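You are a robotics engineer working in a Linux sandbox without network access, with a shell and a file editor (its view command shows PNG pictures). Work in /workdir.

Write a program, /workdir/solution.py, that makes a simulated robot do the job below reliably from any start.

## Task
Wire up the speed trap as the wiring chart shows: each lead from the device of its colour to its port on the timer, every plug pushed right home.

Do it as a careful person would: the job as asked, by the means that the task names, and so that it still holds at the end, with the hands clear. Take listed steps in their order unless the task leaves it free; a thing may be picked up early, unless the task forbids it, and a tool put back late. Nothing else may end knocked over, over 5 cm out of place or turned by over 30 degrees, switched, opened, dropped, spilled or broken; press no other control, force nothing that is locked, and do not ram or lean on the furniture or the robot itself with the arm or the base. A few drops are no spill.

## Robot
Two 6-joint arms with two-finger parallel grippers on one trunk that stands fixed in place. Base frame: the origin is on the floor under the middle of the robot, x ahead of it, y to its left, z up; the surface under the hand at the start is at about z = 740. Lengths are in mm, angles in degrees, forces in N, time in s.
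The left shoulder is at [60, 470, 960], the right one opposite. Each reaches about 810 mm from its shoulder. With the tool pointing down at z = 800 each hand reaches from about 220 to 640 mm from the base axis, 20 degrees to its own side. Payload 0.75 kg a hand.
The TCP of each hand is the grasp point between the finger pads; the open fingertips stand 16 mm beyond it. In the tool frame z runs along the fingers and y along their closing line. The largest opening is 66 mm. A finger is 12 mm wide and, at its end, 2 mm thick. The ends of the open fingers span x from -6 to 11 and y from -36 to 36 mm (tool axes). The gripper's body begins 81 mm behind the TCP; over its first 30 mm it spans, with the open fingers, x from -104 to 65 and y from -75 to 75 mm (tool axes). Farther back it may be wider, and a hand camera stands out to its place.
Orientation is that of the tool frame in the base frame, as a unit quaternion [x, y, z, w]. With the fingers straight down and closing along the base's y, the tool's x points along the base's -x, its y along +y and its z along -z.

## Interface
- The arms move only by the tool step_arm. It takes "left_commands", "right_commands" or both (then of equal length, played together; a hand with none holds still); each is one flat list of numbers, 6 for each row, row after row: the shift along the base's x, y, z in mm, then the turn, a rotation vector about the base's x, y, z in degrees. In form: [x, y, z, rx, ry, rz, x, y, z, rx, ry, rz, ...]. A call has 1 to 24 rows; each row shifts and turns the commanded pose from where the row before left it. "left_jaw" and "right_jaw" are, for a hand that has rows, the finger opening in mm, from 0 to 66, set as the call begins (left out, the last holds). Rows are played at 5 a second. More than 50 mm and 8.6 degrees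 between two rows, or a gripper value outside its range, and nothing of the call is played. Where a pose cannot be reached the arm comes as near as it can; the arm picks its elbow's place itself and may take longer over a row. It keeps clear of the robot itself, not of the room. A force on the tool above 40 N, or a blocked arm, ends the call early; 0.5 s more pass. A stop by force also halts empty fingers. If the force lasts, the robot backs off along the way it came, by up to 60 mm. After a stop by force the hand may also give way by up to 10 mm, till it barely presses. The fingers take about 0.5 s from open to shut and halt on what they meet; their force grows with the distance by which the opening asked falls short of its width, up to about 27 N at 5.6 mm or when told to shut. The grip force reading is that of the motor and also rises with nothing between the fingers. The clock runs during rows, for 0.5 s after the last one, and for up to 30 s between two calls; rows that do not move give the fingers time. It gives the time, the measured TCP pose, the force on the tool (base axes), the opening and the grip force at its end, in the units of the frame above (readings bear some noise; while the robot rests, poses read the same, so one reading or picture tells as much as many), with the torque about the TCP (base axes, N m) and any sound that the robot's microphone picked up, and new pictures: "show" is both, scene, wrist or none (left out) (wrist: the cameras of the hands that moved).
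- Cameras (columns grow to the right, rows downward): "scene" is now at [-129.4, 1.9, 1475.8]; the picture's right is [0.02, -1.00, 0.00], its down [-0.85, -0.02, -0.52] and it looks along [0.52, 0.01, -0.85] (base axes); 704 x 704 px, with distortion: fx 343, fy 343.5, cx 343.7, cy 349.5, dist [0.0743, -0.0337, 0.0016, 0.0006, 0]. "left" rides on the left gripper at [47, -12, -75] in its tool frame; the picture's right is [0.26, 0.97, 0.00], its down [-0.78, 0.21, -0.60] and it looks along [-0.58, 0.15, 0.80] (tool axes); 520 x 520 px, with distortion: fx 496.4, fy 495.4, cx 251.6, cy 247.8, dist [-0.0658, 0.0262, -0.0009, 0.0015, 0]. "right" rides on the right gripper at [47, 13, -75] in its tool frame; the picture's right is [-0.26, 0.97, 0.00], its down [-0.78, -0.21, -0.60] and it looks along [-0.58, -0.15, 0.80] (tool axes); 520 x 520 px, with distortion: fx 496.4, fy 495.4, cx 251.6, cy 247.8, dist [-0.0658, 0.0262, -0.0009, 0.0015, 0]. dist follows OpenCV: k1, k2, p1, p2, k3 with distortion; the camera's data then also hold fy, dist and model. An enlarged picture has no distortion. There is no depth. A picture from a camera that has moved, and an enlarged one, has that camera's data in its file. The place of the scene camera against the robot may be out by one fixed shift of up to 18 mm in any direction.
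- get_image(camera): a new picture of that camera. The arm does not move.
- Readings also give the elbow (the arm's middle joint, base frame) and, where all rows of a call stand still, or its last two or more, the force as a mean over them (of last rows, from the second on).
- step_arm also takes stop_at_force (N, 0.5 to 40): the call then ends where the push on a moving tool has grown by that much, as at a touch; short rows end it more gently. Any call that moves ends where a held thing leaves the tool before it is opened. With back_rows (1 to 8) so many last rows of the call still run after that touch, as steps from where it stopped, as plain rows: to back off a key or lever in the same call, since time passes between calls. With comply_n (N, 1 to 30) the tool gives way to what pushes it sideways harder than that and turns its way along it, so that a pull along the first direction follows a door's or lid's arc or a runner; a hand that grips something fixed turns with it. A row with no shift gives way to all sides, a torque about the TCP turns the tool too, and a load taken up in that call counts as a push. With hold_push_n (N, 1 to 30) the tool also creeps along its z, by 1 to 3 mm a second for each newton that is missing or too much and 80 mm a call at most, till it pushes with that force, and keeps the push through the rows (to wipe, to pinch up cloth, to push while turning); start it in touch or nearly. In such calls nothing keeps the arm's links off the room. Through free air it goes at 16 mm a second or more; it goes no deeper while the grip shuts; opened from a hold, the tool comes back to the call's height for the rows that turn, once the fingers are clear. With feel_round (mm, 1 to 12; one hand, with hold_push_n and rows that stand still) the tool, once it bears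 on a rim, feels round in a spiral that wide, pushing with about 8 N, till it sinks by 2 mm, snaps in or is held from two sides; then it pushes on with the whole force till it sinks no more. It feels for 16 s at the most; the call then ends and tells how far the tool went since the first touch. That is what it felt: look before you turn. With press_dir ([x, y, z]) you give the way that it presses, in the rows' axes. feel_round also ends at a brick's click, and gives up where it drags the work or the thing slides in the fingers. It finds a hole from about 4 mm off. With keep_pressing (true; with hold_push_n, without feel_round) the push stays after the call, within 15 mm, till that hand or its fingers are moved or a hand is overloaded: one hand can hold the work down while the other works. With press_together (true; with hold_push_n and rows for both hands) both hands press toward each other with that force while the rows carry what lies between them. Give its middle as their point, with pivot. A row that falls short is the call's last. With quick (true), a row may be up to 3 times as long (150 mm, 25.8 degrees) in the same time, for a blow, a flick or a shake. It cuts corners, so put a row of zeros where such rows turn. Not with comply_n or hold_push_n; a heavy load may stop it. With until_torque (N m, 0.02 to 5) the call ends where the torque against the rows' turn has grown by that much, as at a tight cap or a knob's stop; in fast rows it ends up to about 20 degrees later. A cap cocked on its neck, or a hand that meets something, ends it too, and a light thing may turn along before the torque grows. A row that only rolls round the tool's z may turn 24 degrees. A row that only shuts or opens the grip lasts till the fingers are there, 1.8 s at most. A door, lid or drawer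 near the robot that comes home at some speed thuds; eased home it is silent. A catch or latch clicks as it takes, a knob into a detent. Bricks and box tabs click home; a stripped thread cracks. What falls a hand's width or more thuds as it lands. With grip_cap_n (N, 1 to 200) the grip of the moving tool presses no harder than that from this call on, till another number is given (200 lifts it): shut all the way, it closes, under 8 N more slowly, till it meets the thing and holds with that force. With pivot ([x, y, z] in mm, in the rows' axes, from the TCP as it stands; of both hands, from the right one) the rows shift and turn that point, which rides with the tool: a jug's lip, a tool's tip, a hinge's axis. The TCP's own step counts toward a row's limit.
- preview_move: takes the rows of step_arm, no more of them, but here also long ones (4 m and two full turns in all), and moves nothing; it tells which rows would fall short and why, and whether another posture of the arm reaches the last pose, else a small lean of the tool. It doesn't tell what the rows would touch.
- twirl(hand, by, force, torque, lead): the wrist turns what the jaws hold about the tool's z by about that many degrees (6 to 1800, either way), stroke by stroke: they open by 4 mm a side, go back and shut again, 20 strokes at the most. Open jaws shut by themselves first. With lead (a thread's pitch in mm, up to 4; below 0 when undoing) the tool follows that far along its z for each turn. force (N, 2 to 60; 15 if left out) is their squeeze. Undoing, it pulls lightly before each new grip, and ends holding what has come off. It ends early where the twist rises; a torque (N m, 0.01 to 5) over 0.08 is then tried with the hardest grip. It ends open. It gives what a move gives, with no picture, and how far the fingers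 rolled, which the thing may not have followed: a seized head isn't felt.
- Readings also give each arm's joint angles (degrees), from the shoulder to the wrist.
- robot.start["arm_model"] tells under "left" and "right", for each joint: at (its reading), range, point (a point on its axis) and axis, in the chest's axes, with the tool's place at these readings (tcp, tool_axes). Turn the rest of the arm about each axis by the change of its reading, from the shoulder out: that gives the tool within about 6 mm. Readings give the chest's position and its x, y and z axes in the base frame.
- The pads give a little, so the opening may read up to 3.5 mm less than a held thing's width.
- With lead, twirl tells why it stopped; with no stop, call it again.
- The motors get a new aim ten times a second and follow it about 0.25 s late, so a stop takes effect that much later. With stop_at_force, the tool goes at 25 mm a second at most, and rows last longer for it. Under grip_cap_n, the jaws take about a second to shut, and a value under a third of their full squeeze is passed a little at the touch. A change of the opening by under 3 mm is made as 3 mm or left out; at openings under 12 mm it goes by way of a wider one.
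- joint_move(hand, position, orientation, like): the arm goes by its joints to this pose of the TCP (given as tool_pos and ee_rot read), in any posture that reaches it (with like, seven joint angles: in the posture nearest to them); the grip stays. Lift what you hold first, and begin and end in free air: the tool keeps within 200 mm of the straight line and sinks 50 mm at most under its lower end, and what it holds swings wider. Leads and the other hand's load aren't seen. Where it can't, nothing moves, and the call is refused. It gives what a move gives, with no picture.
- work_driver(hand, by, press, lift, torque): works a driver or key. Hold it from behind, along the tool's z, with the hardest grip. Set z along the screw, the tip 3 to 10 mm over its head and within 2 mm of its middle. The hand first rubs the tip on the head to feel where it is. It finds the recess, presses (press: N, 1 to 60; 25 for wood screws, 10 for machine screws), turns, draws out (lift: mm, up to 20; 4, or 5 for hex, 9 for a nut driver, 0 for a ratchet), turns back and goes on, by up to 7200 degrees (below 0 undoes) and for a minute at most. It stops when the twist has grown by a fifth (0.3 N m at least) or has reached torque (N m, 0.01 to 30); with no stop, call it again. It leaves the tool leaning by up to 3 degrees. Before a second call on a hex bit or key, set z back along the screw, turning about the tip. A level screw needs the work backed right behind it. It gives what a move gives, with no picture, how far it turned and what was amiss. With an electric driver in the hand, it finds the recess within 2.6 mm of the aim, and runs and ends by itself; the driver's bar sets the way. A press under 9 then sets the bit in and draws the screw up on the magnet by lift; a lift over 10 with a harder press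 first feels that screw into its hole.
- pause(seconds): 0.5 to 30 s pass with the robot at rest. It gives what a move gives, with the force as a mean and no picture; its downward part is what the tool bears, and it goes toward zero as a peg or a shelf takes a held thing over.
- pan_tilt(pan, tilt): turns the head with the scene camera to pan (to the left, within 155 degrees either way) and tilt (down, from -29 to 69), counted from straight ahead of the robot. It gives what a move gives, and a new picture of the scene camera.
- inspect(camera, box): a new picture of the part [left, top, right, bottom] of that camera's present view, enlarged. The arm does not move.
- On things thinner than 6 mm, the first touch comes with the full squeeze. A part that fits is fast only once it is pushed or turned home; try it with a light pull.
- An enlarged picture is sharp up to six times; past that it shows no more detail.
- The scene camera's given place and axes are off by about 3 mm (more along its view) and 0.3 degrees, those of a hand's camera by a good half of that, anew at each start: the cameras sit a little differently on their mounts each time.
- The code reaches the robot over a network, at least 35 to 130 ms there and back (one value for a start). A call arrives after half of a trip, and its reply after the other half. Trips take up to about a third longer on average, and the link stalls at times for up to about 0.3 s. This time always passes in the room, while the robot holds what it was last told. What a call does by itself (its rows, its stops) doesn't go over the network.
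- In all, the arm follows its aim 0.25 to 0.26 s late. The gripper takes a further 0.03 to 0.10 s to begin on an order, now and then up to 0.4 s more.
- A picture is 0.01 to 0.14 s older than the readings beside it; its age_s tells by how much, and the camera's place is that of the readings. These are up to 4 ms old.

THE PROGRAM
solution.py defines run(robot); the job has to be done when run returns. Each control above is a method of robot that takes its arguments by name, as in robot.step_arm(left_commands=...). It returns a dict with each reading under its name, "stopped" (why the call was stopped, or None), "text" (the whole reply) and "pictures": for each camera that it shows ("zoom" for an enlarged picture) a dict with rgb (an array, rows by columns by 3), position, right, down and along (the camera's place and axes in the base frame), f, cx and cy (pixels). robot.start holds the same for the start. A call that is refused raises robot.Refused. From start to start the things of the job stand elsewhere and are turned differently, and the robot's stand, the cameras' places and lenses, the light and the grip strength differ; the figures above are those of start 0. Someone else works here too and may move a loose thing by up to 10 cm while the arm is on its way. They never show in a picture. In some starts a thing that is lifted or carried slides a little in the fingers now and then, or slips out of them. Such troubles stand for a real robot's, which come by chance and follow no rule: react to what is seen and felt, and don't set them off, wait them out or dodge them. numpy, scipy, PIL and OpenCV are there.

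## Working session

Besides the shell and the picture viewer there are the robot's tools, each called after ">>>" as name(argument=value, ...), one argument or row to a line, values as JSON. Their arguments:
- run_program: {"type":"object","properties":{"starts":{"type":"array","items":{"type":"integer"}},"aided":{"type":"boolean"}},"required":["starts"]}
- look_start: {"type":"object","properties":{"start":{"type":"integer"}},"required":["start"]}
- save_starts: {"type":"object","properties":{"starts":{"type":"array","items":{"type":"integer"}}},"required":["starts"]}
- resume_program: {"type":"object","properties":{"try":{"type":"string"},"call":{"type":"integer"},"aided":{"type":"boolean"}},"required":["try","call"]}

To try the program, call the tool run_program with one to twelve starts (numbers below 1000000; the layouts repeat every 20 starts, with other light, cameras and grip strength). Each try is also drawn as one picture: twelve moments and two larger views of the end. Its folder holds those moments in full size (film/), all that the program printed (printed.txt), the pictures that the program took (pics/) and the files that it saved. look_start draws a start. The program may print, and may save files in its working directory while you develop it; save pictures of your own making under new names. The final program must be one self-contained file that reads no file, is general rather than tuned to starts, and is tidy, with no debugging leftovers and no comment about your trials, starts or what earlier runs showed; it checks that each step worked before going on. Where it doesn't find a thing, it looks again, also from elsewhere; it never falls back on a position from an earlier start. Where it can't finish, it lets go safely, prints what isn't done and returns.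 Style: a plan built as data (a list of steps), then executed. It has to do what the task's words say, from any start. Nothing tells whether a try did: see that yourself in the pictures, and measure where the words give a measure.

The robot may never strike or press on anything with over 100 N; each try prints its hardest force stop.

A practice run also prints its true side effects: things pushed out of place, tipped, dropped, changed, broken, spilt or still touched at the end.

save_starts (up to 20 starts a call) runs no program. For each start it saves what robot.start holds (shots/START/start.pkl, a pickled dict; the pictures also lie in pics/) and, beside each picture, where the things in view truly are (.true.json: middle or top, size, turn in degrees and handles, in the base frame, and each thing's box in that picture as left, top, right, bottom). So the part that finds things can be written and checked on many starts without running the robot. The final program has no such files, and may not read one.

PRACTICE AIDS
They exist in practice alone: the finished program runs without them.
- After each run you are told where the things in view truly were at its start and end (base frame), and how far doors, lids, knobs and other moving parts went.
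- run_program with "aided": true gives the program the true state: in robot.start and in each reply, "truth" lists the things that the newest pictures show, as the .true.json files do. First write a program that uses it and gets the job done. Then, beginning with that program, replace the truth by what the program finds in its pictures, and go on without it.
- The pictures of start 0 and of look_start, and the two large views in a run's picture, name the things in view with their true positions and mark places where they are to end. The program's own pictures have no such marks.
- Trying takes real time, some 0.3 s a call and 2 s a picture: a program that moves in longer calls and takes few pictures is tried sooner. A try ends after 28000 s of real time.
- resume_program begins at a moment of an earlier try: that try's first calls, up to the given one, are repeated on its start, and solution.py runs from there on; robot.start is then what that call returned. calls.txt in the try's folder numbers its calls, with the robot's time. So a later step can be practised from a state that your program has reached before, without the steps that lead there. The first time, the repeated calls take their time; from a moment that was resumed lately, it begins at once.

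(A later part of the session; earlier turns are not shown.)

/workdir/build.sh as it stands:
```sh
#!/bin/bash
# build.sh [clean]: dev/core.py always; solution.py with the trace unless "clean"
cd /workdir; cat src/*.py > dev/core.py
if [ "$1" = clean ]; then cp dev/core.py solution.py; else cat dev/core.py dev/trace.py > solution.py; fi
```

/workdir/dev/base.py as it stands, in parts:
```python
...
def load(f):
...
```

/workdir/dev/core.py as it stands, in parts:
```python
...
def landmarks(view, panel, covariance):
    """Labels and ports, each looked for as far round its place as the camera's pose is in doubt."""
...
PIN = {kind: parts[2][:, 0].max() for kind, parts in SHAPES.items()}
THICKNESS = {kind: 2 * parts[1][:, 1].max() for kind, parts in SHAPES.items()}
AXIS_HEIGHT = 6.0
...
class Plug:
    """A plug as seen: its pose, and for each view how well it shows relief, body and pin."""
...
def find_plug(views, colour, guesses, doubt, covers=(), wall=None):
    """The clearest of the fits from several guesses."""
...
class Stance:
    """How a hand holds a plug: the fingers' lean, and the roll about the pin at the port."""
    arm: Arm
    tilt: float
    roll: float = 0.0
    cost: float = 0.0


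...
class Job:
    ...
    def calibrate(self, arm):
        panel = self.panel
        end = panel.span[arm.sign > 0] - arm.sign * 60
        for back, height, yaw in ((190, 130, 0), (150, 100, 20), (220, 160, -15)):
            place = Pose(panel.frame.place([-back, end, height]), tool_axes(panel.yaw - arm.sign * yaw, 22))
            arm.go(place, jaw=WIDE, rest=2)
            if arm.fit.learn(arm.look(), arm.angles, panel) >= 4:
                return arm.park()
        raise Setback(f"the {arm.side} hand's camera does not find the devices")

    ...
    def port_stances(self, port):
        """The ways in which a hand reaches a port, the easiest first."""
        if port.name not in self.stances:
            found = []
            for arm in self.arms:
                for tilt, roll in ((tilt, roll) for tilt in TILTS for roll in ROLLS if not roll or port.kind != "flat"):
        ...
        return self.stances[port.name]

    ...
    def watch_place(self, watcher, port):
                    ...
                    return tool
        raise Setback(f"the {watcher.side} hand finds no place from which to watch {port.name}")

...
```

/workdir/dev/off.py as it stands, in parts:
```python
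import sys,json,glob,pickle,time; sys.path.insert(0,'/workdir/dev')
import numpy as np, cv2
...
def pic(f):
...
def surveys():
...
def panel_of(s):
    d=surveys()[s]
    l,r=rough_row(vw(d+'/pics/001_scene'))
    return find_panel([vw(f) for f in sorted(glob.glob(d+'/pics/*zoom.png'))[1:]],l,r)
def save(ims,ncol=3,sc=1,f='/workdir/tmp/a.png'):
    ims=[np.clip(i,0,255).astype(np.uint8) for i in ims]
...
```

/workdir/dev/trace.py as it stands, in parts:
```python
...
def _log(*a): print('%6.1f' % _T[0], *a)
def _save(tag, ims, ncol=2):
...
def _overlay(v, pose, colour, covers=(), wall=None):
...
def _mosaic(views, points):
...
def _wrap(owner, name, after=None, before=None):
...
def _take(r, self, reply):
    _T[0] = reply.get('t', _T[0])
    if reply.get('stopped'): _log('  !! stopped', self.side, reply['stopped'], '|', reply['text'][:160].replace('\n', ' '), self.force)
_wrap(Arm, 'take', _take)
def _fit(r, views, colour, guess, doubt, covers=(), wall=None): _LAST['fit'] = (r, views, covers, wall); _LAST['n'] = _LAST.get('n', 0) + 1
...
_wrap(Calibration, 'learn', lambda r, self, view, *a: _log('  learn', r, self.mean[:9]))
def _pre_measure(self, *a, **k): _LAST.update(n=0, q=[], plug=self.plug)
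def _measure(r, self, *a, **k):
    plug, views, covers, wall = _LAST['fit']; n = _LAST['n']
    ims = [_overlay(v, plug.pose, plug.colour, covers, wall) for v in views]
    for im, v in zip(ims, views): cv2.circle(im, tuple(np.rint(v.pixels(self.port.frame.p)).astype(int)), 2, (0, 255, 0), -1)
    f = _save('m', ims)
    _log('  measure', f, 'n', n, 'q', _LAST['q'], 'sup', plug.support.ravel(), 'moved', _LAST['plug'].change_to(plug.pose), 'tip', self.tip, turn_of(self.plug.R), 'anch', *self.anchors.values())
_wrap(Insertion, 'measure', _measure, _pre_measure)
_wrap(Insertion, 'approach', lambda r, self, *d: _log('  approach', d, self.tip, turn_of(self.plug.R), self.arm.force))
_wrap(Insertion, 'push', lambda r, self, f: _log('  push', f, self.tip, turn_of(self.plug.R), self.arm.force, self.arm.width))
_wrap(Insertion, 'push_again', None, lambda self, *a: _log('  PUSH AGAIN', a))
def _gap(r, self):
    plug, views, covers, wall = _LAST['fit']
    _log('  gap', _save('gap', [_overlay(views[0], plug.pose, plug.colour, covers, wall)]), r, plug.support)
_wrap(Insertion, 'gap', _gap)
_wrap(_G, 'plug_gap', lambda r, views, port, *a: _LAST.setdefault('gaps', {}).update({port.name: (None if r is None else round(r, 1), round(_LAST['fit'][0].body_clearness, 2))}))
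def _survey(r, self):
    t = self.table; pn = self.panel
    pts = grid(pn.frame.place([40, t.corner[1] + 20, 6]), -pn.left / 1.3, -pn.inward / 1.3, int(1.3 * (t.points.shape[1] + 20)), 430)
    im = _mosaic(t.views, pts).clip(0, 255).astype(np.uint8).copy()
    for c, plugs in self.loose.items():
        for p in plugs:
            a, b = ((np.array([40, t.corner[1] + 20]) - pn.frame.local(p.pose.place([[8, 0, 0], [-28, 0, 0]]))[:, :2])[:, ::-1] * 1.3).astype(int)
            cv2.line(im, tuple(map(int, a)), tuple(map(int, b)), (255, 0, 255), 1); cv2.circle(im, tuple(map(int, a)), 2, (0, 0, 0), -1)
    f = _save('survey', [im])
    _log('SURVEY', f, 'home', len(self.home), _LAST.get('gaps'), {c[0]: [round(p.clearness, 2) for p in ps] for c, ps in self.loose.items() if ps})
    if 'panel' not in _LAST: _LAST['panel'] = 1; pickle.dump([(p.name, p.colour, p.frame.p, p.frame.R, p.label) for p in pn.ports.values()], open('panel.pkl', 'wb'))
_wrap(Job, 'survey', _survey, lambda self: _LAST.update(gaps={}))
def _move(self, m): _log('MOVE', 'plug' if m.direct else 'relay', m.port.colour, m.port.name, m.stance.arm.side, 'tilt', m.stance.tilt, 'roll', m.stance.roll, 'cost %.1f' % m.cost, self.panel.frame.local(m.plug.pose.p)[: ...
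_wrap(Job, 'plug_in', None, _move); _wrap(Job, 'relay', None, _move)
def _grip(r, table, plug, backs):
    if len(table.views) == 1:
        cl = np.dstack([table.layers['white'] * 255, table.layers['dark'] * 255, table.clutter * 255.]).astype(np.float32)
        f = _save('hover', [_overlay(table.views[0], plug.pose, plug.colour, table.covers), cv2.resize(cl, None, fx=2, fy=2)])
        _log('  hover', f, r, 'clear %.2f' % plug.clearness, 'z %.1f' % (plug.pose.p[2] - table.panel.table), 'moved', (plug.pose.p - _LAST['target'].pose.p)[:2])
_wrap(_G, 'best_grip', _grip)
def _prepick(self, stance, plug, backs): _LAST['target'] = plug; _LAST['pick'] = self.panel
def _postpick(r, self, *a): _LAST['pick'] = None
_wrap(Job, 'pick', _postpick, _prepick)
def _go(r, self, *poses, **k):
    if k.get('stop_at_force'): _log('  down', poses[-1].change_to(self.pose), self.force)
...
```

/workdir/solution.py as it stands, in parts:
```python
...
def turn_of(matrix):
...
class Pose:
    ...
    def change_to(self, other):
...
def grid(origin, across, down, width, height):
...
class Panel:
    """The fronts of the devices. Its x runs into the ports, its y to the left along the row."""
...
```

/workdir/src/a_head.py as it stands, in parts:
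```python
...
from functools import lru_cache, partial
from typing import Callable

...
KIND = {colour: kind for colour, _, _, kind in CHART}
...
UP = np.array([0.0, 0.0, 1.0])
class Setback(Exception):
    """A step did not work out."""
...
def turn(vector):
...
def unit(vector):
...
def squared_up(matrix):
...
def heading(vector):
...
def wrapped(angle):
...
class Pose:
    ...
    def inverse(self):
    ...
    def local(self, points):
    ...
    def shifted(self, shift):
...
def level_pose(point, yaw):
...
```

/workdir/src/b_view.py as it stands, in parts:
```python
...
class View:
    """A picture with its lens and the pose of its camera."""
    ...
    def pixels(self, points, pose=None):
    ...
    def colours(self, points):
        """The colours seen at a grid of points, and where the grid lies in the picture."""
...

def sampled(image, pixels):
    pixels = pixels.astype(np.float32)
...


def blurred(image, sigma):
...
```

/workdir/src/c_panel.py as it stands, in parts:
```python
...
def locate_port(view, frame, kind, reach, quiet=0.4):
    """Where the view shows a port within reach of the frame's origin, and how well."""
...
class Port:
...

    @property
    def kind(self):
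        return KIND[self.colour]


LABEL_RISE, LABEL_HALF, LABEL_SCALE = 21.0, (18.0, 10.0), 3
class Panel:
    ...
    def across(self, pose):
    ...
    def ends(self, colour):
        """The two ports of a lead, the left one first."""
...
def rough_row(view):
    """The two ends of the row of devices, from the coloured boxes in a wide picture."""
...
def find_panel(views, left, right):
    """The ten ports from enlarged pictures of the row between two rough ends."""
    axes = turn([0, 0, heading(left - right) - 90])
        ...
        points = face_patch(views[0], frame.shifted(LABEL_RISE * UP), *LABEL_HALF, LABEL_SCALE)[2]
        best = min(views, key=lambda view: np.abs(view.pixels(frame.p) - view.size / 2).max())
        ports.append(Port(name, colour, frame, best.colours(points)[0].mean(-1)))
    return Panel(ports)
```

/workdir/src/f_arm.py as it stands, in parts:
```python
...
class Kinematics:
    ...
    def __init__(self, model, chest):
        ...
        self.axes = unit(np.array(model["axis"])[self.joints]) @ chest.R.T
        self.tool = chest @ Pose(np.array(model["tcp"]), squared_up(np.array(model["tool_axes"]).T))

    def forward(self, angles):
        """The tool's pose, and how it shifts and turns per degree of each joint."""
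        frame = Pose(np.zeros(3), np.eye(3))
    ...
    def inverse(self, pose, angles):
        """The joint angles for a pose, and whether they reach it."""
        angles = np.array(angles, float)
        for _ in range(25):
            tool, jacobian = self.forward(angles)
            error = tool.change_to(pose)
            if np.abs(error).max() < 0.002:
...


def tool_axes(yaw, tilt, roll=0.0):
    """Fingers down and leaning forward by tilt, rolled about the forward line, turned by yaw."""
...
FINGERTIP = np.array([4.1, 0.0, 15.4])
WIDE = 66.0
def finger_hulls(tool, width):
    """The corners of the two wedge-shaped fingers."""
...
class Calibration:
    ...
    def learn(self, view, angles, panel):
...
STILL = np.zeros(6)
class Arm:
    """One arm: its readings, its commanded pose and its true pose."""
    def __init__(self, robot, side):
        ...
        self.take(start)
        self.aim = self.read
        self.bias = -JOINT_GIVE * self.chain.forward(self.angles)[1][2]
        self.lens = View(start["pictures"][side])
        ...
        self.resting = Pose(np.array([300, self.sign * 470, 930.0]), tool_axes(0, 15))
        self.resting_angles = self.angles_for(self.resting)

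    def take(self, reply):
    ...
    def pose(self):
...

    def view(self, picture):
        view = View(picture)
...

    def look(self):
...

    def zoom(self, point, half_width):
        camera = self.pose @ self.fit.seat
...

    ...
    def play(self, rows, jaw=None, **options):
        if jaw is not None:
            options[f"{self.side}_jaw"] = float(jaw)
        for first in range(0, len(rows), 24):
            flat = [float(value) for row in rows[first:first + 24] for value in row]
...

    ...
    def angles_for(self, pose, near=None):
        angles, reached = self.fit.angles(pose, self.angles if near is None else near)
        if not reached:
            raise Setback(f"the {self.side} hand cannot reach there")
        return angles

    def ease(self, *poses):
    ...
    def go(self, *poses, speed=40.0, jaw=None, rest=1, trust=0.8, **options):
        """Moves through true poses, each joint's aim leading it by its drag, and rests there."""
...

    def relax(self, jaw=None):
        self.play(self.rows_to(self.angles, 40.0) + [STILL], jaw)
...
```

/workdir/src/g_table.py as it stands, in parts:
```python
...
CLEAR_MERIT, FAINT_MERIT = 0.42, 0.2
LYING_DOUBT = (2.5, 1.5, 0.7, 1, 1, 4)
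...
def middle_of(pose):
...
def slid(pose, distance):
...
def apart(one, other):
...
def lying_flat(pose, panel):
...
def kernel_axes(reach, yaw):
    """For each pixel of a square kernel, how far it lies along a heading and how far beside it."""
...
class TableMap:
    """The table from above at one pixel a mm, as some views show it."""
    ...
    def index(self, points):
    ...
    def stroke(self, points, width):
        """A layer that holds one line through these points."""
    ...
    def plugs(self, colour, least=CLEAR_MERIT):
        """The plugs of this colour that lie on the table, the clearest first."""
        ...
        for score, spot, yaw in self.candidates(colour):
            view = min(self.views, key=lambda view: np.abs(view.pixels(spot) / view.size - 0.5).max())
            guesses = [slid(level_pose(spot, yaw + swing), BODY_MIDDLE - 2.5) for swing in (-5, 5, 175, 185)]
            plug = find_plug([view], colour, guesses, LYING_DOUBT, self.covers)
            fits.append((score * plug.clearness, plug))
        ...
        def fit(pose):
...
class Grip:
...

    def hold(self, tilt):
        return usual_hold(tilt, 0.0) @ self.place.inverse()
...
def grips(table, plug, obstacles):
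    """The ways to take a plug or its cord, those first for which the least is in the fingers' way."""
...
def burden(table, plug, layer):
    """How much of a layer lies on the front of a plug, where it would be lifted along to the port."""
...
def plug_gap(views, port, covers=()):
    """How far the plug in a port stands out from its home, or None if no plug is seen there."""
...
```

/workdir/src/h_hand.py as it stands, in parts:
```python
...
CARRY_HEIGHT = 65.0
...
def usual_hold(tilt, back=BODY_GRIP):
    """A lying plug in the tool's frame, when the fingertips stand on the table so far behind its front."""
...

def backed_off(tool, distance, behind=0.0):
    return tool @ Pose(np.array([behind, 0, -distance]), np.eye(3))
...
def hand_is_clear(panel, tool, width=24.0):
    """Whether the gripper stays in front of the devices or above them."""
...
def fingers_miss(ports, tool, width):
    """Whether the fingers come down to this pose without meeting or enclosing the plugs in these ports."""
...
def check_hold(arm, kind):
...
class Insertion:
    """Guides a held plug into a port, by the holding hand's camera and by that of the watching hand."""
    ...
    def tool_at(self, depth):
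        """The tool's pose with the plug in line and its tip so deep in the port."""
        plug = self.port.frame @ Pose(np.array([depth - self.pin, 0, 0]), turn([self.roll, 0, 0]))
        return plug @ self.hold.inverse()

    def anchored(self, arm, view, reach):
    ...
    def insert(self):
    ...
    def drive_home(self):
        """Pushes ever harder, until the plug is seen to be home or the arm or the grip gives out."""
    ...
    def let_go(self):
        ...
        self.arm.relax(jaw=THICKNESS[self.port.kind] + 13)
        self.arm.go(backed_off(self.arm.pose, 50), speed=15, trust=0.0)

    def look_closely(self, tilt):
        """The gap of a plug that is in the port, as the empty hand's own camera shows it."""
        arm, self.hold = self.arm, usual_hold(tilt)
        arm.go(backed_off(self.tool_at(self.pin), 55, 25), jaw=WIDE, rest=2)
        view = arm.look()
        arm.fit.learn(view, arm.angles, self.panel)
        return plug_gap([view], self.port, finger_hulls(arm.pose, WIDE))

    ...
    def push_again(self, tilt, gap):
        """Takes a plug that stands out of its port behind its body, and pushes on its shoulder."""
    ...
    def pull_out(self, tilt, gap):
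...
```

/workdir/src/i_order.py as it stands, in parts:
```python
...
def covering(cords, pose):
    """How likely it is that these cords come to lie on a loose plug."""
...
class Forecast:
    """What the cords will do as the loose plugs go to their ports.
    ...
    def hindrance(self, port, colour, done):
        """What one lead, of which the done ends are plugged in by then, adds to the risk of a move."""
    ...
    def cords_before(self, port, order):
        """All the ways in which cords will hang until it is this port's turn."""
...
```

```bash
cd /workdir; python3 - <<'E'
import pickle,numpy as np
s=pickle.load(open('/workdir/shots/0/start.pkl','rb')); m=s['arm_model']['left']
for k in m: print(k, np.round(m[k],2).tolist())
E
cat > src/j_job.py <<'E'
# ---------------------------------------------------------------- the job

@dataclass
class Stance:
    """How a hand holds a plug: the fingers' lean, and the roll about the pin at the port."""
    arm: Arm
    tilt: float
    roll: float = 0.0
    cost: float = 0.0


# Leans and rolls, each with its drawback.
TILTS = {18: 0.0, 12: 0.8, 25: 1.0, 32: 2.5, 6: 3.0}
RELAY_TILTS = {**TILTS, 0: 3.5, 42: 5.0, -10: 5.0}
ROLLS = {0: 0.0, 10: 2.0, 20: 4.0}
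HEAD_TURNS = ((0, 58), (12, 54), (-12, 54), (0, 48))
COVERED = 16.0
HOME_GAP = 1.5
DRAG_HEIGHT = 7.0
MOVES_PER_PORT = 9


class Job:
    """What is known of the table, and the things that can be done on it."""

    def __init__(self, robot):
        self.robot = robot
        self.arms = [Arm(robot, "left"), Arm(robot, "right")]
        self.wide = self.panel = self.table = None
        self.surveyed = False
        self.loose = {}  # port: the lying plug that is meant for it
        self.gaps = {}  # port with a plug in it: how far that stands out, None while it is hidden
        self.vouched = {}  # port whose plug a hand camera saw home: what the head camera made of it
        self.seen_closely, self.mistaken = [], []
        self.setbacks, self.chance = 0, np.random.default_rng(0)
        self.port_stances = lru_cache(maxsize=None)(self.port_stances)

    def other(self, arm):
        return self.arms[arm is self.arms[0]]

    def park(self):
        for arm in self.arms:
            arm.park()

    def is_home(self, port):
        gap = self.gaps.get(port, math.inf)
        return port in self.vouched if gap is None else gap < HOME_GAP + self.vouched.get(port, 0.0)

    def touched(self):
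        self.surveyed, self.seen_closely, self.mistaken = False, [], []

    # -- looking

    def scene_zoom(self, point, half=62):
        middle = np.clip(self.wide.pixels(point), half, self.wide.size - half)
        box = [int(value) for value in np.r_[middle - half, middle + half]]
        return View(self.robot.inspect(camera="scene", box=box)["pictures"]["zoom"])

    def find_ports(self):
        self.park()
        if self.setbacks:
            pan, tilt = HEAD_TURNS[(self.setbacks - 1) % len(HEAD_TURNS)]
            self.robot.pan_tilt(pan=pan, tilt=tilt)
        self.wide = View(self.robot.get_image(camera="scene")["pictures"]["scene"])
        left, right = rough_row(self.wide)
        views = [self.scene_zoom(left + share * (right - left)) for share in (0.17, 0.5, 0.83)]
        self.panel = find_panel(views, left, right)

    def calibrate(self, arm):
        panel = self.panel
        end = panel.span[arm.sign > 0] - arm.sign * 60
        for back, height, yaw in ((190, 130, 0), (150, 100, 20), (220, 160, -15)):
            place = Pose(panel.frame.place([-back, end, height]), tool_axes(panel.yaw - arm.sign * yaw, 22))
            if arm.ease(place) > 0 and arm.look_from(place, panel)[1] >= 4:
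                return arm.park()
        raise Setback(f"the {arm.side} hand's camera does not find the devices")

    def survey(self):
        """Maps the table, sees which ports hold plugs, and finds the plugs for the others."""
        if self.surveyed:
            return
        self.park()
        panel = self.panel
        low, high = panel.span[0] - 110, panel.span[1] + 45
        views = [self.scene_zoom(panel.frame.place([-125, low + share * (high - low), 0])) for share in (0.18, 0.5, 0.82)]
        self.table = TableMap(views, panel, (-290, low), (0, high))
        for port in panel.ports.values():
            self.survey_port(port, most_central(views, port.frame.p))
        self.loose = {}
        for colour in KIND:
            ports = [port for port in panel.ends(colour) if port not in self.gaps]
            if ports:
                self.share_out(ports, self.lying_plugs(colour)[:len(ports)])
        self.surveyed = True

    def survey_port(self, port, view):
        empty = locate_port(view, port.frame, port.kind, 1.5)[1] > 0.35
        gap = None if empty and port not in self.gaps else plug_gap([view], port)
        if gap is not None or (port in self.gaps and not empty):
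            self.gaps[port] = gap
        else:
            self.forget(port)

    def forget(self, port):
        self.gaps.pop(port, None)
        self.vouched.pop(port, None)

    def lying_plugs(self, colour):
        close = [plug for plug in self.seen_closely if plug.colour == colour]
        known = close + [plug for plug in self.mistaken if plug.colour == colour]
        return close + [plug for plug in self.table.plugs(colour, FAINT_MERIT)
                        if all(apart(plug.pose, other.pose) > 10 for other in known)]

    def share_out(self, ports, plugs):
        """Each plug is meant for the port on its own side, so that the lead gets no twist."""
        if len(plugs) == 1:
            ports = sorted(ports, key=lambda port: np.linalg.norm(port.frame.p - plugs[0].pose.p))
        left = np.cross(UP, sum(plug.pose.R[:, 0] for plug in plugs) + 0.5 * self.panel.inward)
        self.loose.update(zip(ports, sorted(plugs, key=lambda plug: -plug.pose.p @ left)))

    def close_map(self, arm, place, middle, reach):
        """The table round a point, as a hand's camera shows it from a place."""
        view, spot = arm.look_from(place, self.panel)[0], self.panel.frame.local(middle)[:2]
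        return TableMap([view], self.panel, spot - reach, spot + reach, finger_hulls(arm.pose, WIDE))

    def search(self, colour):
        """Looks over the table with the hands' cameras for a plug that the head camera does not show."""
        panel, known = self.panel, [plug for plug in self.loose.values() if plug.colour == colour]
        self.surveyed = False
        for back in (70, 170, 260):
            for y in np.arange(panel.span[0] - 50, panel.span[1] + 50, 90):
                middle = panel.frame.place([-back, y, 0])
                arm = self.arms[middle[1] < 0]
                places = (arm.facing(middle, tool_axes(panel.yaw, tilt), 240) for tilt in (-25, -10, 5, 20))
                place = next((place for place in places if arm.ease(place) > 0 and hand_is_clear(panel, place, WIDE)
                              and np.linalg.norm(place.p[:2]) > 250), None)
                if place:
                    self.other(arm).park()
                    for plug in self.close_map(arm, place, middle, 110).plugs(colour):
                        if all(apart(plug.pose, other.pose) > 10 for other in known):
                            return self.seen_closely.append(plug)
        raise Setback(f"a {colour} plug is not to be found")

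    def find_again(self, arm, plug, place):
        """The plug as the camera of the hand above it shows it."""
        table = self.close_map(arm, place, middle_of(plug.pose), 70)
        seen = next((seen for seen in table.plugs(plug.colour) if apart(seen.pose, plug.pose) < 15), None)
        if seen is None:
            guesses = [plug.pose @ level_pose([x, y, 0], 0) for x in (-3, 3) for y in (-3, 3)]
            seen = find_plug(table.views, plug.colour, guesses, LYING_DOUBT, table.covers)
        self.surveyed = False
        if seen.body_clearness < 0.25:
            self.mistaken.append(plug)
            raise Setback(f"the {plug.colour} plug is not where it was seen")
        if seen.pose.R[:, 0] @ plug.pose.R[:, 0] < 0.85:
            self.seen_closely = [seen] + [other for other in self.seen_closely if other is not plug]
            raise Setback(f"the {plug.colour} plug points another way than it seemed")
        return lying_flat(seen.pose, self.panel)

    # -- choosing

    def whim(self):
        """A random drawback, so that a choice that has failed is not simply made again."""
        return self.chance.uniform(0, 4 * self.setbacks)

    def obstacles(self, plug):
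        return self.table.obstacles(plug, {port.colour for port in self.gaps})

    def port_stances(self, port):
        """The ways in which a hand reaches a port, the easiest first."""
        found = []
        for arm, tilt, roll in product(self.arms, TILTS, [0] if port.kind == "flat" else ROLLS):
            near, home = (tool_at_port(port, usual_hold(tilt), -arm.sign * roll, depth) for depth in (-45, PIN[port.kind]))
            ease = arm.ease(near.shifted(30 * UP), home.shifted(3 * self.panel.inward))
            if ease > 0 and hand_is_clear(self.panel, home):
                found.append(Stance(arm, tilt, -arm.sign * roll, TILTS[tilt] + ROLLS[roll] + 0.15 * max(20 - ease, 0)))
        if not found:
            raise Setback(f"neither hand reaches {port.name}")
        return sorted(found, key=lambda stance: stance.cost)

    def can_take(self, arm, tool, width, margin=0.0):
        return (hand_is_clear(self.panel, tool, width) and fingers_miss(self.gaps, tool, width)
                and arm.ease(tool.shifted(CARRY_HEIGHT * UP), tool) > margin)

    def hover_place(self, arm, plug, tool):
        """A place over a plug from which the hand sees it, turned as it will take it."""
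        above = Pose(tool.p + middle_of(plug.pose) - tool.place(FINGERTIP) - AXIS_HEIGHT * UP, tool.R)
        places = (backed_off(above, distance, 16) for distance in (62, 100, 130))
        return next((place for place in places if hand_is_clear(self.panel, place, WIDE) and arm.ease(place) > -3), None)

    def takes(self, plug, stances, choice):
        """The pairs of a stance and a grip with which a plug can be taken, the best first."""
        for stance, grip in sorted(product(stances, choice), key=lambda pair: pair[0].cost + pair[1].cost + self.whim()):
            tool = plug.pose @ grip.hold(stance.tilt).inverse()
            if self.can_take(stance.arm, tool, grip.opening) and self.hover_place(stance.arm, plug, tool):
                yield stance, grip

    def direct_take(self, port, tolerance):
        """How the plug for a port can go there in one move, if it is free and within one hand's reach."""
        plug = self.loose[port]
        obstacles = self.obstacles(plug)
        tolerance -= burden(self.table, plug, obstacles)
        choice = [grip for grip in grips(self.table, plug, obstacles) if grip.firm and grip.cost < tolerance]
        for stance, grip in self.takes(plug, self.port_stances(port), choice):
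            if hand_is_clear(self.panel, tool_at_port(port, grip.hold(stance.tilt), stance.roll, PIN[port.kind])):
                return stance, grip
        return None

    def watch_place(self, watcher, port):
        for (yaw, tilt), distance in product(((68, 37), (60, 35), (76, 37), (52, 32)), range(310, 520, 30)):
            place = watcher.facing(port.frame.p, tool_axes(self.panel.yaw - watcher.sign * yaw, tilt), distance)
            if watcher.ease(place) > 0:
                return place
        raise Setback(f"the {watcher.side} hand finds no place from which to watch {port.name}")

    def spots(self, port, plug, cords, dragged):
        """Places on the table for a plug as (drawback, pose), the best first: bare, near, and where
        none of these cords will lie."""
        table, panel = self.table, self.panel
        obstacles = self.obstacles(plug)
        to_come = blurred(np.max([table.stroke(cord, 6) for cord in cords], 0), 5) if cords else 0 * obstacles
        taken = np.max([obstacles, to_come, ~table.shown], 0).astype(np.float32)
        points = table.points[::6, ::6]
        x, y, _ = np.moveaxis(panel.frame.local(points), -1, 0)
        way, ground = np.linalg.norm(points - plug.pose.p, axis=-1), blurred(obstacles, 6)
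        crossed = np.mean([sampled(ground, table.index(middle_of(plug.pose) + share * (points - plug.pose.p)))
                           for share in np.linspace(0, 1, 12)], 0)
        cost = way * (0.4 + crossed * (4 if dragged else 1.5)) + 0.15 * np.maximum(-x - 110, 0)
        partner = panel.partner(port)
        beside = y - panel.across(self.loose[partner].pose if partner in self.loose else partner.frame)
        cost += np.clip(15 - beside * np.sign(panel.across(port.frame) - panel.across(partner.frame)), 0, 40) * 1.5
        cost[(x > -42) | (x < -200) | (y > panel.span[1]) | (way < 14) | (way > (90 if dragged else 500))] = math.inf
        present, found = wrapped(heading(plug.pose.R[:, 0]) - panel.yaw), []
        for yaw in {-60, -40, -20, 0, 20, 40, 60, round(present)}:
            swing = abs(wrapped(yaw - present))
            if swing <= 125:
                u, v = kernel_axes(56, yaw)
                room = ((u > -34) & (u < 16) & (v < THICKNESS[port.kind] / 2 + 9)) + 0.06 * ((u < 26) & (v < 28))
                total = cost + cv2.filter2D(taken, -1, room)[::6, ::6] + 0.15 * swing + 0.3 * abs(yaw) + 5 * self.whim()
                found += [(value, point, yaw) for value, point in zip(total.ravel(), points.reshape(-1, 3)) if value < math.inf]
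        return ((value, level_pose(point, panel.yaw + yaw)) for value, point, yaw in sorted(found, key=lambda spot: spot[0]))

    def free_spot(self, port, plug, arm, hold, cords=(), dragged=False):
        """Where this hand best lays a plug down; if it can, where one move will take it to its port."""
        takers = {(stance.arm, stance.tilt) for stance in self.port_stances(port)}
        least, best = math.inf, None
        for cost, spot in self.spots(port, plug, cords, dragged):
            if cost > least:
                break
            if not any(self.can_take(taker, spot @ usual_hold(tilt).inverse(), 28, 8) for taker, tilt in takers):
                cost += 25 if dragged or cords else 300
            if cost < least and self.can_take(arm, spot @ hold.inverse(), 28, 3):
                least, best = cost, spot
        if best is None:
            raise Setback(f"there is no free place for the {plug.colour} plug")
        return best

    # -- doing

    def pick(self, plug, stance, grip):
        """Shuts the fingers on a lying plug. Returns how it sits in the tool's frame."""
        arm, hold = stance.arm, grip.hold(stance.tilt)
        lying = self.find_again(arm, plug, self.hover_place(arm, plug, plug.pose @ hold.inverse()))
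        tool = (lying @ hold.inverse()).shifted((lying @ grip.place).R[:, 1] * (grip.gaps[0] - grip.gaps[1]) / 2)
        arm.play([STILL], jaw=grip.opening)
        arm.go(tool.shifted(50 * UP), tool.shifted(24 * UP), speed=15)
        arm.go(tool.shifted(15 * UP), speed=5, trust=0.6)
        self.touched()
        arm.go(tool.shifted(-1.0 * UP), speed=4, trust=0.0, stop_at_force=25)
        arm.relax()
        arm.play([STILL] * 4, jaw=0)
        if not arm.holds:
            raise Setback(f"the {arm.side} hand has missed the {plug.colour} plug")
        return hold.shifted((arm.pose.local((lying @ grip.place).p) - (hold @ grip.place).p) * [1, 0, 1])

    def lay_down(self, arm, tool, height):
        """Carries what a hand holds at a height over the table to where the tool has this pose."""
        arm.go(arm.pose.shifted(max(tool.p[2] + height - arm.pose.p[2], 1.0) * UP), speed=15, trust=0.0)
        arm.go(tool.shifted(height * UP), tool.shifted(min(height, 15) * UP), speed=8 if height < 15 else 20,
               stop_at_force=None if height > 15 else 30)
        arm.go(tool.shifted(1.5 * UP), speed=5, trust=0.0, stop_at_force=25)
        arm.relax(jaw=arm.width + 11)
        arm.shift(-60 * arm.pose.R[:, 2], 15)

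    def relay(self, port, cords=()):
        """Moves the plug for a port to a better place on the table. From under a cord it is dragged out."""
        plug = self.loose[port]
        obstacles = self.obstacles(plug)
        stances = [Stance(arm, tilt, cost=cost + 0.5 * (arm.sign * plug.pose.p[1] < 0))
                   for arm in self.arms for tilt, cost in RELAY_TILTS.items()]
        stance, grip = next(self.takes(plug, stances, grips(self.table, plug, obstacles)), (None, None))
        if grip is None:
            raise Setback(f"no hand can take the {plug.colour} plug")
        dragged = grip.thickness < THICKNESS[port.kind] or grip.cost + burden(self.table, plug, obstacles) > COVERED
        hold = grip.hold(stance.tilt)
        spot = self.free_spot(port, plug, stance.arm, hold, cords, dragged)
        self.pick(plug, stance, grip)
        height = DRAG_HEIGHT if dragged else min(16 + apart(spot, plug.pose) / 2, CARRY_HEIGHT - AXIS_HEIGHT)
        self.lay_down(stance.arm, spot @ hold.inverse(), height)

    def put_back(self, port, stance):
        """Takes the held plug away from its port and lays it on the table."""
        arm, hold = stance.arm, usual_hold(stance.tilt)
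        arm.shift(-25 * self.panel.inward, 5)
        below = Plug(port.colour, lying_flat(slid(port.frame, -70), self.panel), None)
        self.lay_down(arm, self.free_spot(port, below, arm, hold) @ hold.inverse(), CARRY_HEIGHT - AXIS_HEIGHT)

    def plug_in(self, port, stance, grip):
        arm, watcher = stance.arm, self.other(stance.arm)
        place = self.watch_place(watcher, port)
        insertion = Insertion(self.panel, port, arm, watcher, self.pick(self.loose[port], stance, grip), stance.roll)
        check_hold(arm, port.kind)
        arm.go(arm.pose.shifted((CARRY_HEIGHT - AXIS_HEIGHT) * UP), speed=15, trust=0.0)
        try:
            arm.go(insertion.tool_at(-45).shifted(30 * UP), insertion.tool_at(-26), speed=20)
            check_hold(arm, port.kind)
            watcher.look_from(place, self.panel)
            insertion.insert()
        except Setback:
            watcher.park()
            if arm.holds:
                self.put_back(port, stance)
            raise
        self.gaps[port] = None
        insertion.drive_home()
        insertion.let_go()

    def reseat(self, port):
        """Looks closely at a plug that may not be home. Pushes it again, or else takes it out."""
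        stance = self.port_stances(port)[0]
        insertion = Insertion(self.panel, port, stance.arm, self.other(stance.arm), None, stance.roll)
        gap = insertion.look_closely(stance.tilt)
        if gap is not None and gap < HOME_GAP:
            self.vouched[port] = max(self.gaps[port] or 0.0, 0.0)
            return
        self.touched()
        if gap is not None:
            insertion.push_again(stance.tilt, gap)
            gap = insertion.look_closely(stance.tilt)
        if gap is None:
            self.forget(port)
        elif gap > HOME_GAP:
            insertion.pull_out(stance.tilt, gap)
            self.forget(port)
            self.put_back(port, stance)

    def wire(self, port, order):
        """Gets a plug home in this port. Plugs that its cord would cover are first moved aside."""
        relays, cleared = 0, {port}
        for _ in range(MOVES_PER_PORT):
            self.survey()
            if self.is_home(port):
                return
            if port in self.gaps:
                self.reseat(port)
                continue
            if port not in self.loose:
                self.search(port.colour)
                continue
            take = self.direct_take(port, COVERED * 2 ** max(relays - 1, 0))
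            if take is None:
                relays += 1
                self.relay(port)
                continue
            forecast = Forecast(self.panel, self.table, self.loose)
            cords = forecast.cords(port.colour, [port])
            in_the_way = [other for other, plug in self.loose.items()
                          if other not in cleared and covering(cords, plug.pose) > 0.4]
            if in_the_way and self.setbacks < 2:
                cleared.add(in_the_way[0])
                self.relay(in_the_way[0], forecast.cords_before(in_the_way[0], order[order.index(port):]))
            else:
                self.plug_in(port, *take)
        raise Setback(f"the plug for {port.name} is not home after {MOVES_PER_PORT} moves")

    def withdraw(self):
        """Puts down what a hand holds, lifts the hands clear and parks them."""
        self.surveyed = False
        for arm in self.arms if self.panel else ():
            ahead, _, height = self.panel.frame.local(arm.pose.place(FINGERTIP))
            if arm.holds and ahead < -40 and height > 8:
                arm.shift((4 - height) * UP, 5, stop_at_force=25)
            if height < 75:
                arm.relax(jaw=max(arm.width + 10, 22) if arm.width < 20 else None)
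                arm.shift(-60 * arm.pose.R[:, 2], 15)
        self.park()


E
cat > src/k_run.py <<'E'
# ---------------------------------------------------------------- the plan

ROUNDS = 4


@dataclass
class Step:
    title: str
    action: Callable
    tries: int


def setup_plan(job):
    return [Step("find the ports", job.find_ports, 1 + len(HEAD_TURNS)),
            *(Step(f"calibrate the {arm.side} arm", partial(job.calibrate, arm), 2) for arm in job.arms),
            Step("survey the table", job.survey, 2)]


def wiring_plan(job):
    """A step for each port whose plug is not home, and a last look at all of them."""
    waiting = [port for port in job.panel.ports.values() if not job.is_home(port)]
    order = [port for port in waiting if port in job.gaps] + Forecast(job.panel, job.table, job.loose).order()
    order += [port for port in waiting if port not in order]
    steps = [Step(f"plug the {port.colour} lead into {port.name}", partial(job.wire, port, order), 4) for port in order]
    return steps and steps + [Step("check all the ports", job.survey, 2)]


def perform(job, step):
    """Tries a step until it has worked. Tells whether it has."""
    for job.setbacks in range(step.tries):
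        try:
            step.action()
            return True
        except (Setback, job.robot.Refused) as trouble:
            print(f"Setback in '{step.title}': {trouble}")
            job.withdraw()
    return False


def run(robot):
    job = Job(robot)
    if not all(perform(job, step) for step in setup_plan(job)):
        print("Not done: no lead is plugged in.")
        return
    for _ in range(ROUNDS):
        for step in wiring_plan(job):
            perform(job, step)
    job.withdraw()
    undone = [f"{port.colour} lead in {port.name}" for port in job.panel.ports.values() if not job.is_home(port)]
    print(f"Not done: {', '.join(undone)}." if undone else "All ten plugs are home.")
E
python3 - <<'E'
import re
def sub(f,a,b,n=1):
    s=open(f).read(); assert a in s,(f,a); open(f,'w').write(s.replace(a,b) if n==0 else s.replace(a,b,n))
sub('src/a_head.py','from typing import Callable','from itertools import product\nfrom typing import Callable')
sub('src/b_view.py','def sampled(image, pixels):','''def most_central(views, point):
    return min(views, key=lambda view: np.abs(view.pixels(point) / view.size - 0.5).max())


def sampled(image, pixels):''')
sub('src/c_panel.py','''        best = min(views, key=lambda view: np.abs(view.pixels(frame.p) - view.size / 2).max())
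        ports.append(Port(name, colour, frame, best.colours(points)[0].mean(-1)))''','''        ports.append(Port(name, colour, frame, most_central(views, frame.p).colours(points)[0].mean(-1)))''')
sub('src/g_table.py','''            view = min(self.views, key=lambda view: np.abs(view.pixels(spot) / view.size - 0.5).max())
''','')
sub('src/g_table.py','find_plug([view], colour, guesses, LYING_DOUBT','find_plug([most_central(self.views, spot)], colour, guesses, LYING_DOUBT')
sub('src/g_table.py','''    def hold(self, tilt):''','''    @property
    def opening(self):
        return self.thickness + sum(self.gaps)

    def hold(self, tilt):''')
sub('src/h_hand.py','''        plug = self.port.frame @ Pose(np.array([depth - self.pin, 0, 0]), turn([self.roll, 0, 0]))
        return plug @ self.hold.inverse()
''','''        return tool_at_port(self.port, self.hold, self.roll, depth)
''')
sub('src/h_hand.py','''        """The tool's pose with the plug in line and its tip so deep in the port."""
''','')
sub('src/h_hand.py','def backed_off(','''def tool_at_port(port, hold, roll, depth):
    """The tool's pose with the held plug in line and its tip so deep in the port."""
    return port.frame @ Pose(np.array([depth - PIN[port.kind], 0, 0]), turn([roll, 0, 0])) @ hold.inverse()


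def backed_off(''')
sub('src/h_hand.py','''        arm.go(backed_off(self.tool_at(self.pin), 55, 25), jaw=WIDE, rest=2)
        view = arm.look()
        arm.fit.learn(view, arm.angles, self.panel)
''','''        view, _ = arm.look_from(backed_off(self.tool_at(self.pin), 55, 25), self.panel)
''')
sub('src/h_hand.py','self.arm.go(backed_off(self.arm.pose, 50), speed=15, trust=0.0)','self.arm.shift(-50 * self.arm.pose.R[:, 2], 15)')
sub('src/f_arm.py','''    def zoom(self, point, half_width):''','''    def look_from(self, place, panel):
        """Goes there with open fingers and learns from the view. Returns it, and its number of landmarks."""
        self.go(place, jaw=WIDE, rest=2)
        view = self.look()
        return view, self.fit.learn(view, self.angles, panel)

    def facing(self, point, axes, distance):
        """The pose of the tool with these axes whose camera sees a point, so far off, between the fingers."""
        eye = self.fit.mount.p
        return Pose(point - axes @ (eye + distance * unit([0, 0, 22] - eye)), axes)

    def zoom(self, point, half_width):''')
sub('src/f_arm.py','''    def view(self, picture):''','''    @property
    def holds(self):
        return 1.5 < self.width < 21.0

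    def view(self, picture):''')
sub('src/f_arm.py','''    def relax(self, jaw=None):''','''    def shift(self, vector, speed, **options):
        count = math.ceil(np.linalg.norm(vector) / speed)
        row = np.r_[np.round(vector / count, 1), 0, 0, 0]
        self.aim = self.aim.shifted(count * row[:3])
        self.play([row] * count + [STILL], **options)

    def relax(self, jaw=None):''')
sub('src/f_arm.py','''        if jaw is not None:
            options[f"{self.side}_jaw"] = float(jaw)
''','''        options[f"{self.side}_jaw"] = jaw and float(jaw)
        options = {name: value for name, value in options.items() if value is not None}
''')
sub('src/f_arm.py','''        self.tool = chest @ Pose(np.array(model["tcp"]), squared_up(np.array(model["tool_axes"]).T))
''','''        self.tool = chest @ Pose(np.array(model["tcp"]), squared_up(np.array(model["tool_axes"]).T))
        shoulder, elbow, wrist = self.points[[1, 2, 4]]
        self.wrist, self.length = self.tool.local(wrist), np.linalg.norm([elbow - shoulder, wrist - elbow], axis=1).sum()
''')
sub('src/f_arm.py','''        angles = np.array(angles, float)
        for _ in range(25):''','''        angles = np.array(angles, float)
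        if np.linalg.norm(pose.place(self.wrist) - self.points[1]) > self.length:
            return angles, False
        for _ in range(25):''')
E
```

```text
at [39.31, 2.31, 0.0, 82.47, -0.04, 96.05, 39.16]
range [[-175.0, 175.0], [-104.0, 70.0], [0.0, 0.0], [2.0, 178.0], [-175.0, 175.0], [-105.0, 126.0], [-175.0, 175.0]]
point [[60.0, 470.0, -48.0], [60.0, 470.0, 0.0], [60.0, 470.0, 0.0], [115.4, 424.6, 297.4], [269.5, 298.5, 315.5], [346.6, 235.4, 324.6], [345.4, 236.4, 219.9]]
axis [[0.0, 0.0, -1.0], [0.63, 0.77, 0.0], [0.0, 0.0, 0.0], [0.63, 0.77, 0.0], [-0.77, 0.63, -0.09], [0.63, 0.77, 0.0], [0.01, -0.01, 1.0]]Traceback (most recent call last):
  File "<stdin>", line 3, in <module>
    return _wrapfunc(a, 'round', decimals=decimals, out=out)
    return _wrapit(obj, method, *args, **kwds)
    result = getattr(arr, method)(*args, **kwds)
numpy._core._exceptions._UFuncOutputCastingError: Cannot cast ufunc 'multiply' output from dtype('float64') to dtype('bool') with casting rule 'same_kind'
```

```bash
cd /workdir; python3 - <<'E'
def sub(f,a,b,n=1):
    s=open(f).read(); assert a in s,(f,a); open(f,'w').write(s.replace(a,b) if n==0 else s.replace(a,b,n))
sub('src/f_arm.py','return 1.5 < self.width < 21.0','return self.jaw == 0 and self.width > 1.5')
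sub('src/f_arm.py','''        options[f"{self.side}_jaw"] = jaw and float(jaw)
        options = {name: value for name, value in options.items() if value is not None}
''','''        if jaw is not None:
            self.jaw = options[f"{self.side}_jaw"] = float(jaw)
''')
sub('src/f_arm.py','''        self.aim = self.read
        self.bias''','''        self.aim, self.jaw = self.read, self.width
        self.bias''')
sub('src/f_arm.py','''        self.resting_angles = self.angles_for(self.resting)
''','''        self.resting_angles = self.fit.angles(self.resting, self.angles)[0]
''')
sub('src/f_arm.py','''        angles, reached = self.fit.angles(pose, self.angles if near is None else near)
        if not reached:
            raise Setback(f"the {self.side} hand cannot reach there")
        return angles
''','''        for start in (self.angles if near is None else near, self.resting_angles):
            angles, reached = self.fit.angles(pose, start)
            if reached:
                return angles
        raise Setback(f"the {self.side} hand cannot reach there")
''')
sub('src/j_job.py','''        arm.go(tool.shifted(height * UP), tool.shifted(min(height, 15) * UP), speed=8 if height < 15 else 20,
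               stop_at_force=None if height > 15 else 30)
''','''        arm.go(tool.shifted(height * UP), tool.shifted(min(height, 15) * UP), speed=6 if height < 15 else 20)
''')
sub('src/k_run.py','''    for job.setbacks in range(step.tries):
        try:''','''    for setbacks in range(step.tries):
        job.setbacks = setbacks
        try:''')

s=open('dev/trace.py').read()
a=s.index('def _pre_measure'); 
s=s[:a]+'''def _pre_measure(self, *a, **k): _LAST.update(n=0, q=[], plug=self.plug)
def _measure(r, self, *a, **k):
    plug, views, covers, wall = _LAST['fit']; n = _LAST['n']
    ims = [_overlay(v, plug.pose, plug.colour, covers, wall) for v in views]
    for im, v in zip(ims, views): cv2.circle(im, tuple(np.rint(v.pixels(self.port.frame.p)).astype(int)), 2, (0, 255, 0), -1)
    f = _save('m', ims)
    _log('  measure', f, 'n', n, 'q', _LAST['q'], 'sup', plug.support.ravel(), 'moved', _LAST['plug'].change_to(plug.pose), 'tip', self.port.frame.local(plug.pose.place([self.pin, 0, 0])), turn_of(plug.pose.R), 'anch', *self.anchors.values())
_wrap(Insertion, 'measure', _measure, _pre_measure)
_wrap(Insertion, 'approach', lambda r, self, *d: _log('  approach', d, self.tip, turn_of(self.plug.R), self.arm.force))
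_wrap(Insertion, 'push', lambda r, self, f: _log('  push', f, self.tip, turn_of(self.plug.R), self.arm.force, self.arm.width))
_wrap(Insertion, 'push_again', None, lambda self, *a: _log('  PUSH AGAIN', a))
_wrap(Insertion, 'let_go', None, lambda self, *a: _log('  letgo', self.tip, self.arm.force, self.arm.width))
_wrap(Insertion, 'pull_out', lambda r, self, *a: _log('  pulled', self.tip, self.arm.force), lambda self, *a: _log('  PULL OUT', a))
def _gap(r, self, *a):
    plug, views, covers, wall = _LAST['fit']
    _log('  gap', _save('gap', [_overlay(views[0], plug.pose, plug.colour, covers, wall)]), r if r is None else round(float(r), 1), self.port.name, plug.support)
_wrap(Insertion, 'look_closely', _gap)
_wrap(_G, 'plug_gap', lambda r, views, port, *a: _LAST.setdefault('gaps', {}).update({port.name.replace('timer ', 't'): '%s/%.2f' % (None if r is None else round(r, 1), _LAST['fit'][0].body_clearness)}))
_K = 1.3
def _px(job, points): return np.rint((np.array([40, job.table.corner[1] + 20]) - job.panel.frame.local(points)[..., :2])[..., ::-1] * _K).astype(np.int32)
def _picture(job):
    t = job.table; pn = job.panel
    pts = grid(pn.frame.place([40, t.corner[1] + 20, 6]), -pn.left / _K, -pn.inward / _K, int(_K * (t.points.shape[1] - 30)), 390)
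    im = _mosaic(t.views, pts).clip(0, 255).astype(np.uint8).copy()
    for p in job.loose.values(): _mark(job, im, p.pose, (255, 0, 255))
    return im
def _mark(job, im, pose, c, w=1):
    a, b = _px(job, pose.place([[8, 0, 0], [-28, 0, 0]])).tolist(); cv2.line(im, a, b, c, w); cv2.circle(im, a, 2, (0, 0, 0), -1)
def _show(job, text):
    if _LAST.get('file'):
        cv2.putText(_LAST['im'], text, (5, 380 - 18 * _LAST['lines']), 0, 0.6, (0, 0, 0), 2); _LAST['lines'] += 1
        cv2.imwrite(_LAST['file'], _LAST['im'][..., ::-1])
def _survey(r, self):
    if _LAST['was']: return
    im = _picture(self); f = _save('survey', [im]); _LAST.update(im=im, file=f + '_survey.jpg', lines=0)
    _log('SURVEY', f, 'home', sum(map(self.is_home, self.panel.ports.values())), ' '.join(f'{k}:{v}' for k, v in _LAST['gaps'].items()), '|', ' '.join('%s%.2f' % (p.colour[0], p.clearness) for p in self.loose.values()))
    if 'panel' not in _LAST: _LAST['panel'] = 1; pickle.dump([(p.name, p.colour, p.frame.p, p.frame.R, p.label) for p in self.panel.ports.values()], open('panel.pkl', 'wb'))
_wrap(Job, 'survey', _survey, lambda self: _LAST.update(gaps={}, was=self.surveyed))
_wrap(Forecast, 'order', lambda r, self: r and _log('ORDER', [p.name for p in r]))
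def _where(job, pose): return '(%.0f %.0f %.0f)' % (*job.panel.frame.local(pose.p)[:2], heading(pose.R[:, 0]))
_wrap(Job, 'plug_in', None, lambda self, port, *a: _LAST.update(what='plug %s %s' % (port.colour, port.name)))
def _relay(self, port, cords=()):
    _LAST.update(what='%s %s %s' % ('shift' if cords else 'relay', port.colour, port.name))
    if 'im' in _LAST:
        for c in cords: cv2.polylines(_LAST['im'], [_px(self, c)], False, (0, 160, 160), 1)
_wrap(Job, 'relay', None, _relay)
def _prepick(self, plug, stance, grip):
    _LAST['target'] = plug
    _log('MOVE', _LAST['what'], stance.arm.side, 'tilt', stance.tilt, 'roll', stance.roll, _where(self, plug.pose), 'grip %.0f/%.0f' % (-grip.place.p[0], heading(grip.place.R[:, 0])), grip.gaps, 'cost %.1f' % grip.cost, 'burden %.1f' % burden(self.table, plug, self.obstacles(plug)), _LAST.pop('spot', ''))
    if 'im' in _LAST: cv2.circle(_LAST['im'], _px(self, (plug.pose @ grip.place).p).tolist(), 14, (0, 0, 0), 1); _show(self, _LAST['what'])
_wrap(Job, 'pick', lambda r, self, plug, stance, grip: _log('  width', stance.arm.width), _prepick)
def _again(r, self, arm, plug, place):
    t = _LAST['map']; _log('  hover', _save('hover', [_overlay(t.views[0], r, plug.colour, t.covers)]), 'moved', plug.pose.change_to(r)[[0, 1, 5]])
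_wrap(Job, 'find_again', _again)
_wrap(Job, 'close_map', lambda r, *a: _LAST.update(map=r))
_wrap(Job, 'search', None, lambda self, c: _log('SEARCH', c))
_wrap(Job, 'put_back', None, lambda self, *a: _log('PUT BACK'))
_wrap(Job, 'withdraw', None, lambda self: _log('WITHDRAW'))
def _go(r, self, *poses, **k):
    if k.get('stop_at_force'): _log('  down', poses[-1].change_to(self.pose), self.force)
_wrap(Arm, 'go', _go)
def _spot(r, self, port, plug, arm, hold, cords=(), dragged=False):
    _LAST['spot'] = ('drag ' if dragged else 'to ') + _where(self, r)
    if 'im' in _LAST: _mark(self, _LAST['im'], r, (0, 0, 0), 3)
_wrap(Job, 'free_spot', _spot)
_run = run
def run(robot):
    try: _run(robot)
    finally: print(' ' * 3000 + 'end t=%.0f' % _T[0])
'''
s=s.replace("reply['stopped'], '|', reply['text'][:160].replace('\\n', ' '), self.force)","reply['stopped'][:70], self.force)\n    if reply.get('sound'): _log('  sound', reply['sound'])")
open('dev/trace.py','w').write(s)
E
./build.sh
cat > tmp/t19.py <<'E'
# offline: order + first moves on survey layouts
import sys,os; sys.path.insert(0,'/workdir/dev'); sys.path.insert(0,'/workdir')
import off, pickle, glob, time, numpy as np
from solution import *
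import solution as S
P=pickle.load(open('/workdir/tmp/panels.pkl','rb'))
class Rb: pass
def mk(s):
    old=P[s]; pn=Panel([Port(p.name,p.colour,Pose(p.frame.p,p.frame.R),p.label) for p in old.ports.values()])
    rb=Rb(); rb.start=pickle.load(open(f'/workdir/shots/{s}/start.pkl','rb')); job=Job(rb); job.panel=pn
    d=off.surveys()[s]; vs=[View(off.pic(f)) for f in sorted(glob.glob(d+'/pics/*zoom.png'))[1:]]
    job.table=TableMap(vs,pn,(-230,-330),(0,335))
    for c in KIND: job.share_out(pn.ends(c), job.lying_plugs(c)[:2])
    return job
if __name__=='__main__':
  os.chdir('/workdir/tmp')
  S._log=lambda *a:None
  short=lambda p: p.colour[0]+str(1+job.panel.ends(p.colour).index(p))
  for s in map(int,sys.argv[1:]):
    job=mk(s); t0=time.time(); f=Forecast(job.panel,job.table,job.loose); o=f.order(); t1=time.time()-t0
    out=[]
    for k,p in enumerate(o):
        r=sum(f.hindrance(p,c,frozenset(o[:k])&frozenset(job.panel.ends(c))) for c in KIND)
        cords=f.cords(p.colour,o[:k+1])
        cov=[short(q) for q in o[k+1:] if covering(cords,job.loose[q].pose)>0.4]
        out.append(short(p)+('' if job.direct_take(p,1e9) else 'R')+('(%.1f)'%r if r>.45 else '')+(str(cov).replace("'",'') if cov else ''))
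    print('%2d'%s,' '.join(out),'%.1fs'%t1)
E
python3 tmp/t19.py 0 1 2 3 4 5 6 7 8 9 10 12 13 14 16 17 18 19
```

```text
 0 w2 y1[y2] w1 g1(2.5) g2[r1] b2 b1 r2R(1.3) r1(3.1) y2(4.0) 0.0s
 1 w2 w1 g1(2.6) g2R[y2] r2(0.6) r1 y1 y2(2.7) b2 b1R 0.1s
 2 w2 y1[y2] w1 g1(2.7) g2R[r1] r2R(1.5) r1(4.1) y2(2.6) b2 b1 0.0s
 3 w2 w1 g1R(2.2) g2[r1] r2(1.2)[b1] r1(3.0)[b1] y1 y2(1.0) b2 b1(2.3) 0.0s
 4 y2(2.4)[r1] y1[r1] w2 w1(1.0) g1(2.1) g2[r1] b2 b1R r2(1.0) r1(5.8) 0.0s
 5 r2R(1.2) r1[g2] w2 y2(2.5) y1 w1(1.1) g1(2.1) g2(4.0) b2 b1R 0.1s
 6 w2 w1[y1] g1(2.6) g2 r2R(1.0) r1 y2(3.5) y1(3.0) b2 b1 0.1s
 7 w2(0.7)[r1] w1[r1] g1(2.7) g2[r1] b2 b1 r2R(1.5) r1(5.5) y2(4.7) y1 0.0s
 8 r2R(1.5)[g2] r1[g2] w2 y1[y2] w1 y2(4.0) g1(2.2) g2R(4.0) b2 b1R 0.0s
 9 r2(1.3)[g2] r1[g2] w2 y1 w1 y2(1.2) g1(2.3) g2(3.5) b2 b1R 0.0s
10 w2 y1[y2] w1 g1(3.1) g2R b2 r2(0.9) b1(0.8) r1 y2(4.0) 0.0s
12 y2(2.7)[r1] y1[r1] w2 w1(1.0) g1(2.4) g2R r2(0.9)[b1] r1(3.0)[b1] b2 b1(3.0) 0.0s
13 w2 y1[y2] w1[y2] g1(2.4) g2 b2 r2(1.1)[b1] b1(3.8) r1 y2(5.9) 0.0s
14 r2R(1.6)[g2] r1[g2] w2 y1 y2(3.1) w1(1.0) g1(2.2) g2(4.0) b1R(1.9) b2 0.0s
16 w2 y2(2.7)[r1] y1[r1] w1(2.1) g1(2.4) g2 b2 b1 r2(1.0) r1(3.0) 0.0s
17 w2 w1 g1(2.4) g2[r1] b2 b1R r2(1.4) r1(4.0) y2(4.1) y1 0.0s
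18 w1(1.5)[y2, y1] w2[y2, y1] g1(2.6) g2 r2R(1.0) r1 y2(6.7) y1(3.0) b2 b1R 0.0s
19 g1R(2.5)[w1] r1(6.5) g2[w1] b2 b1 r2 y2(2.5) y1 w2 w1(4.0) 0.0s
```

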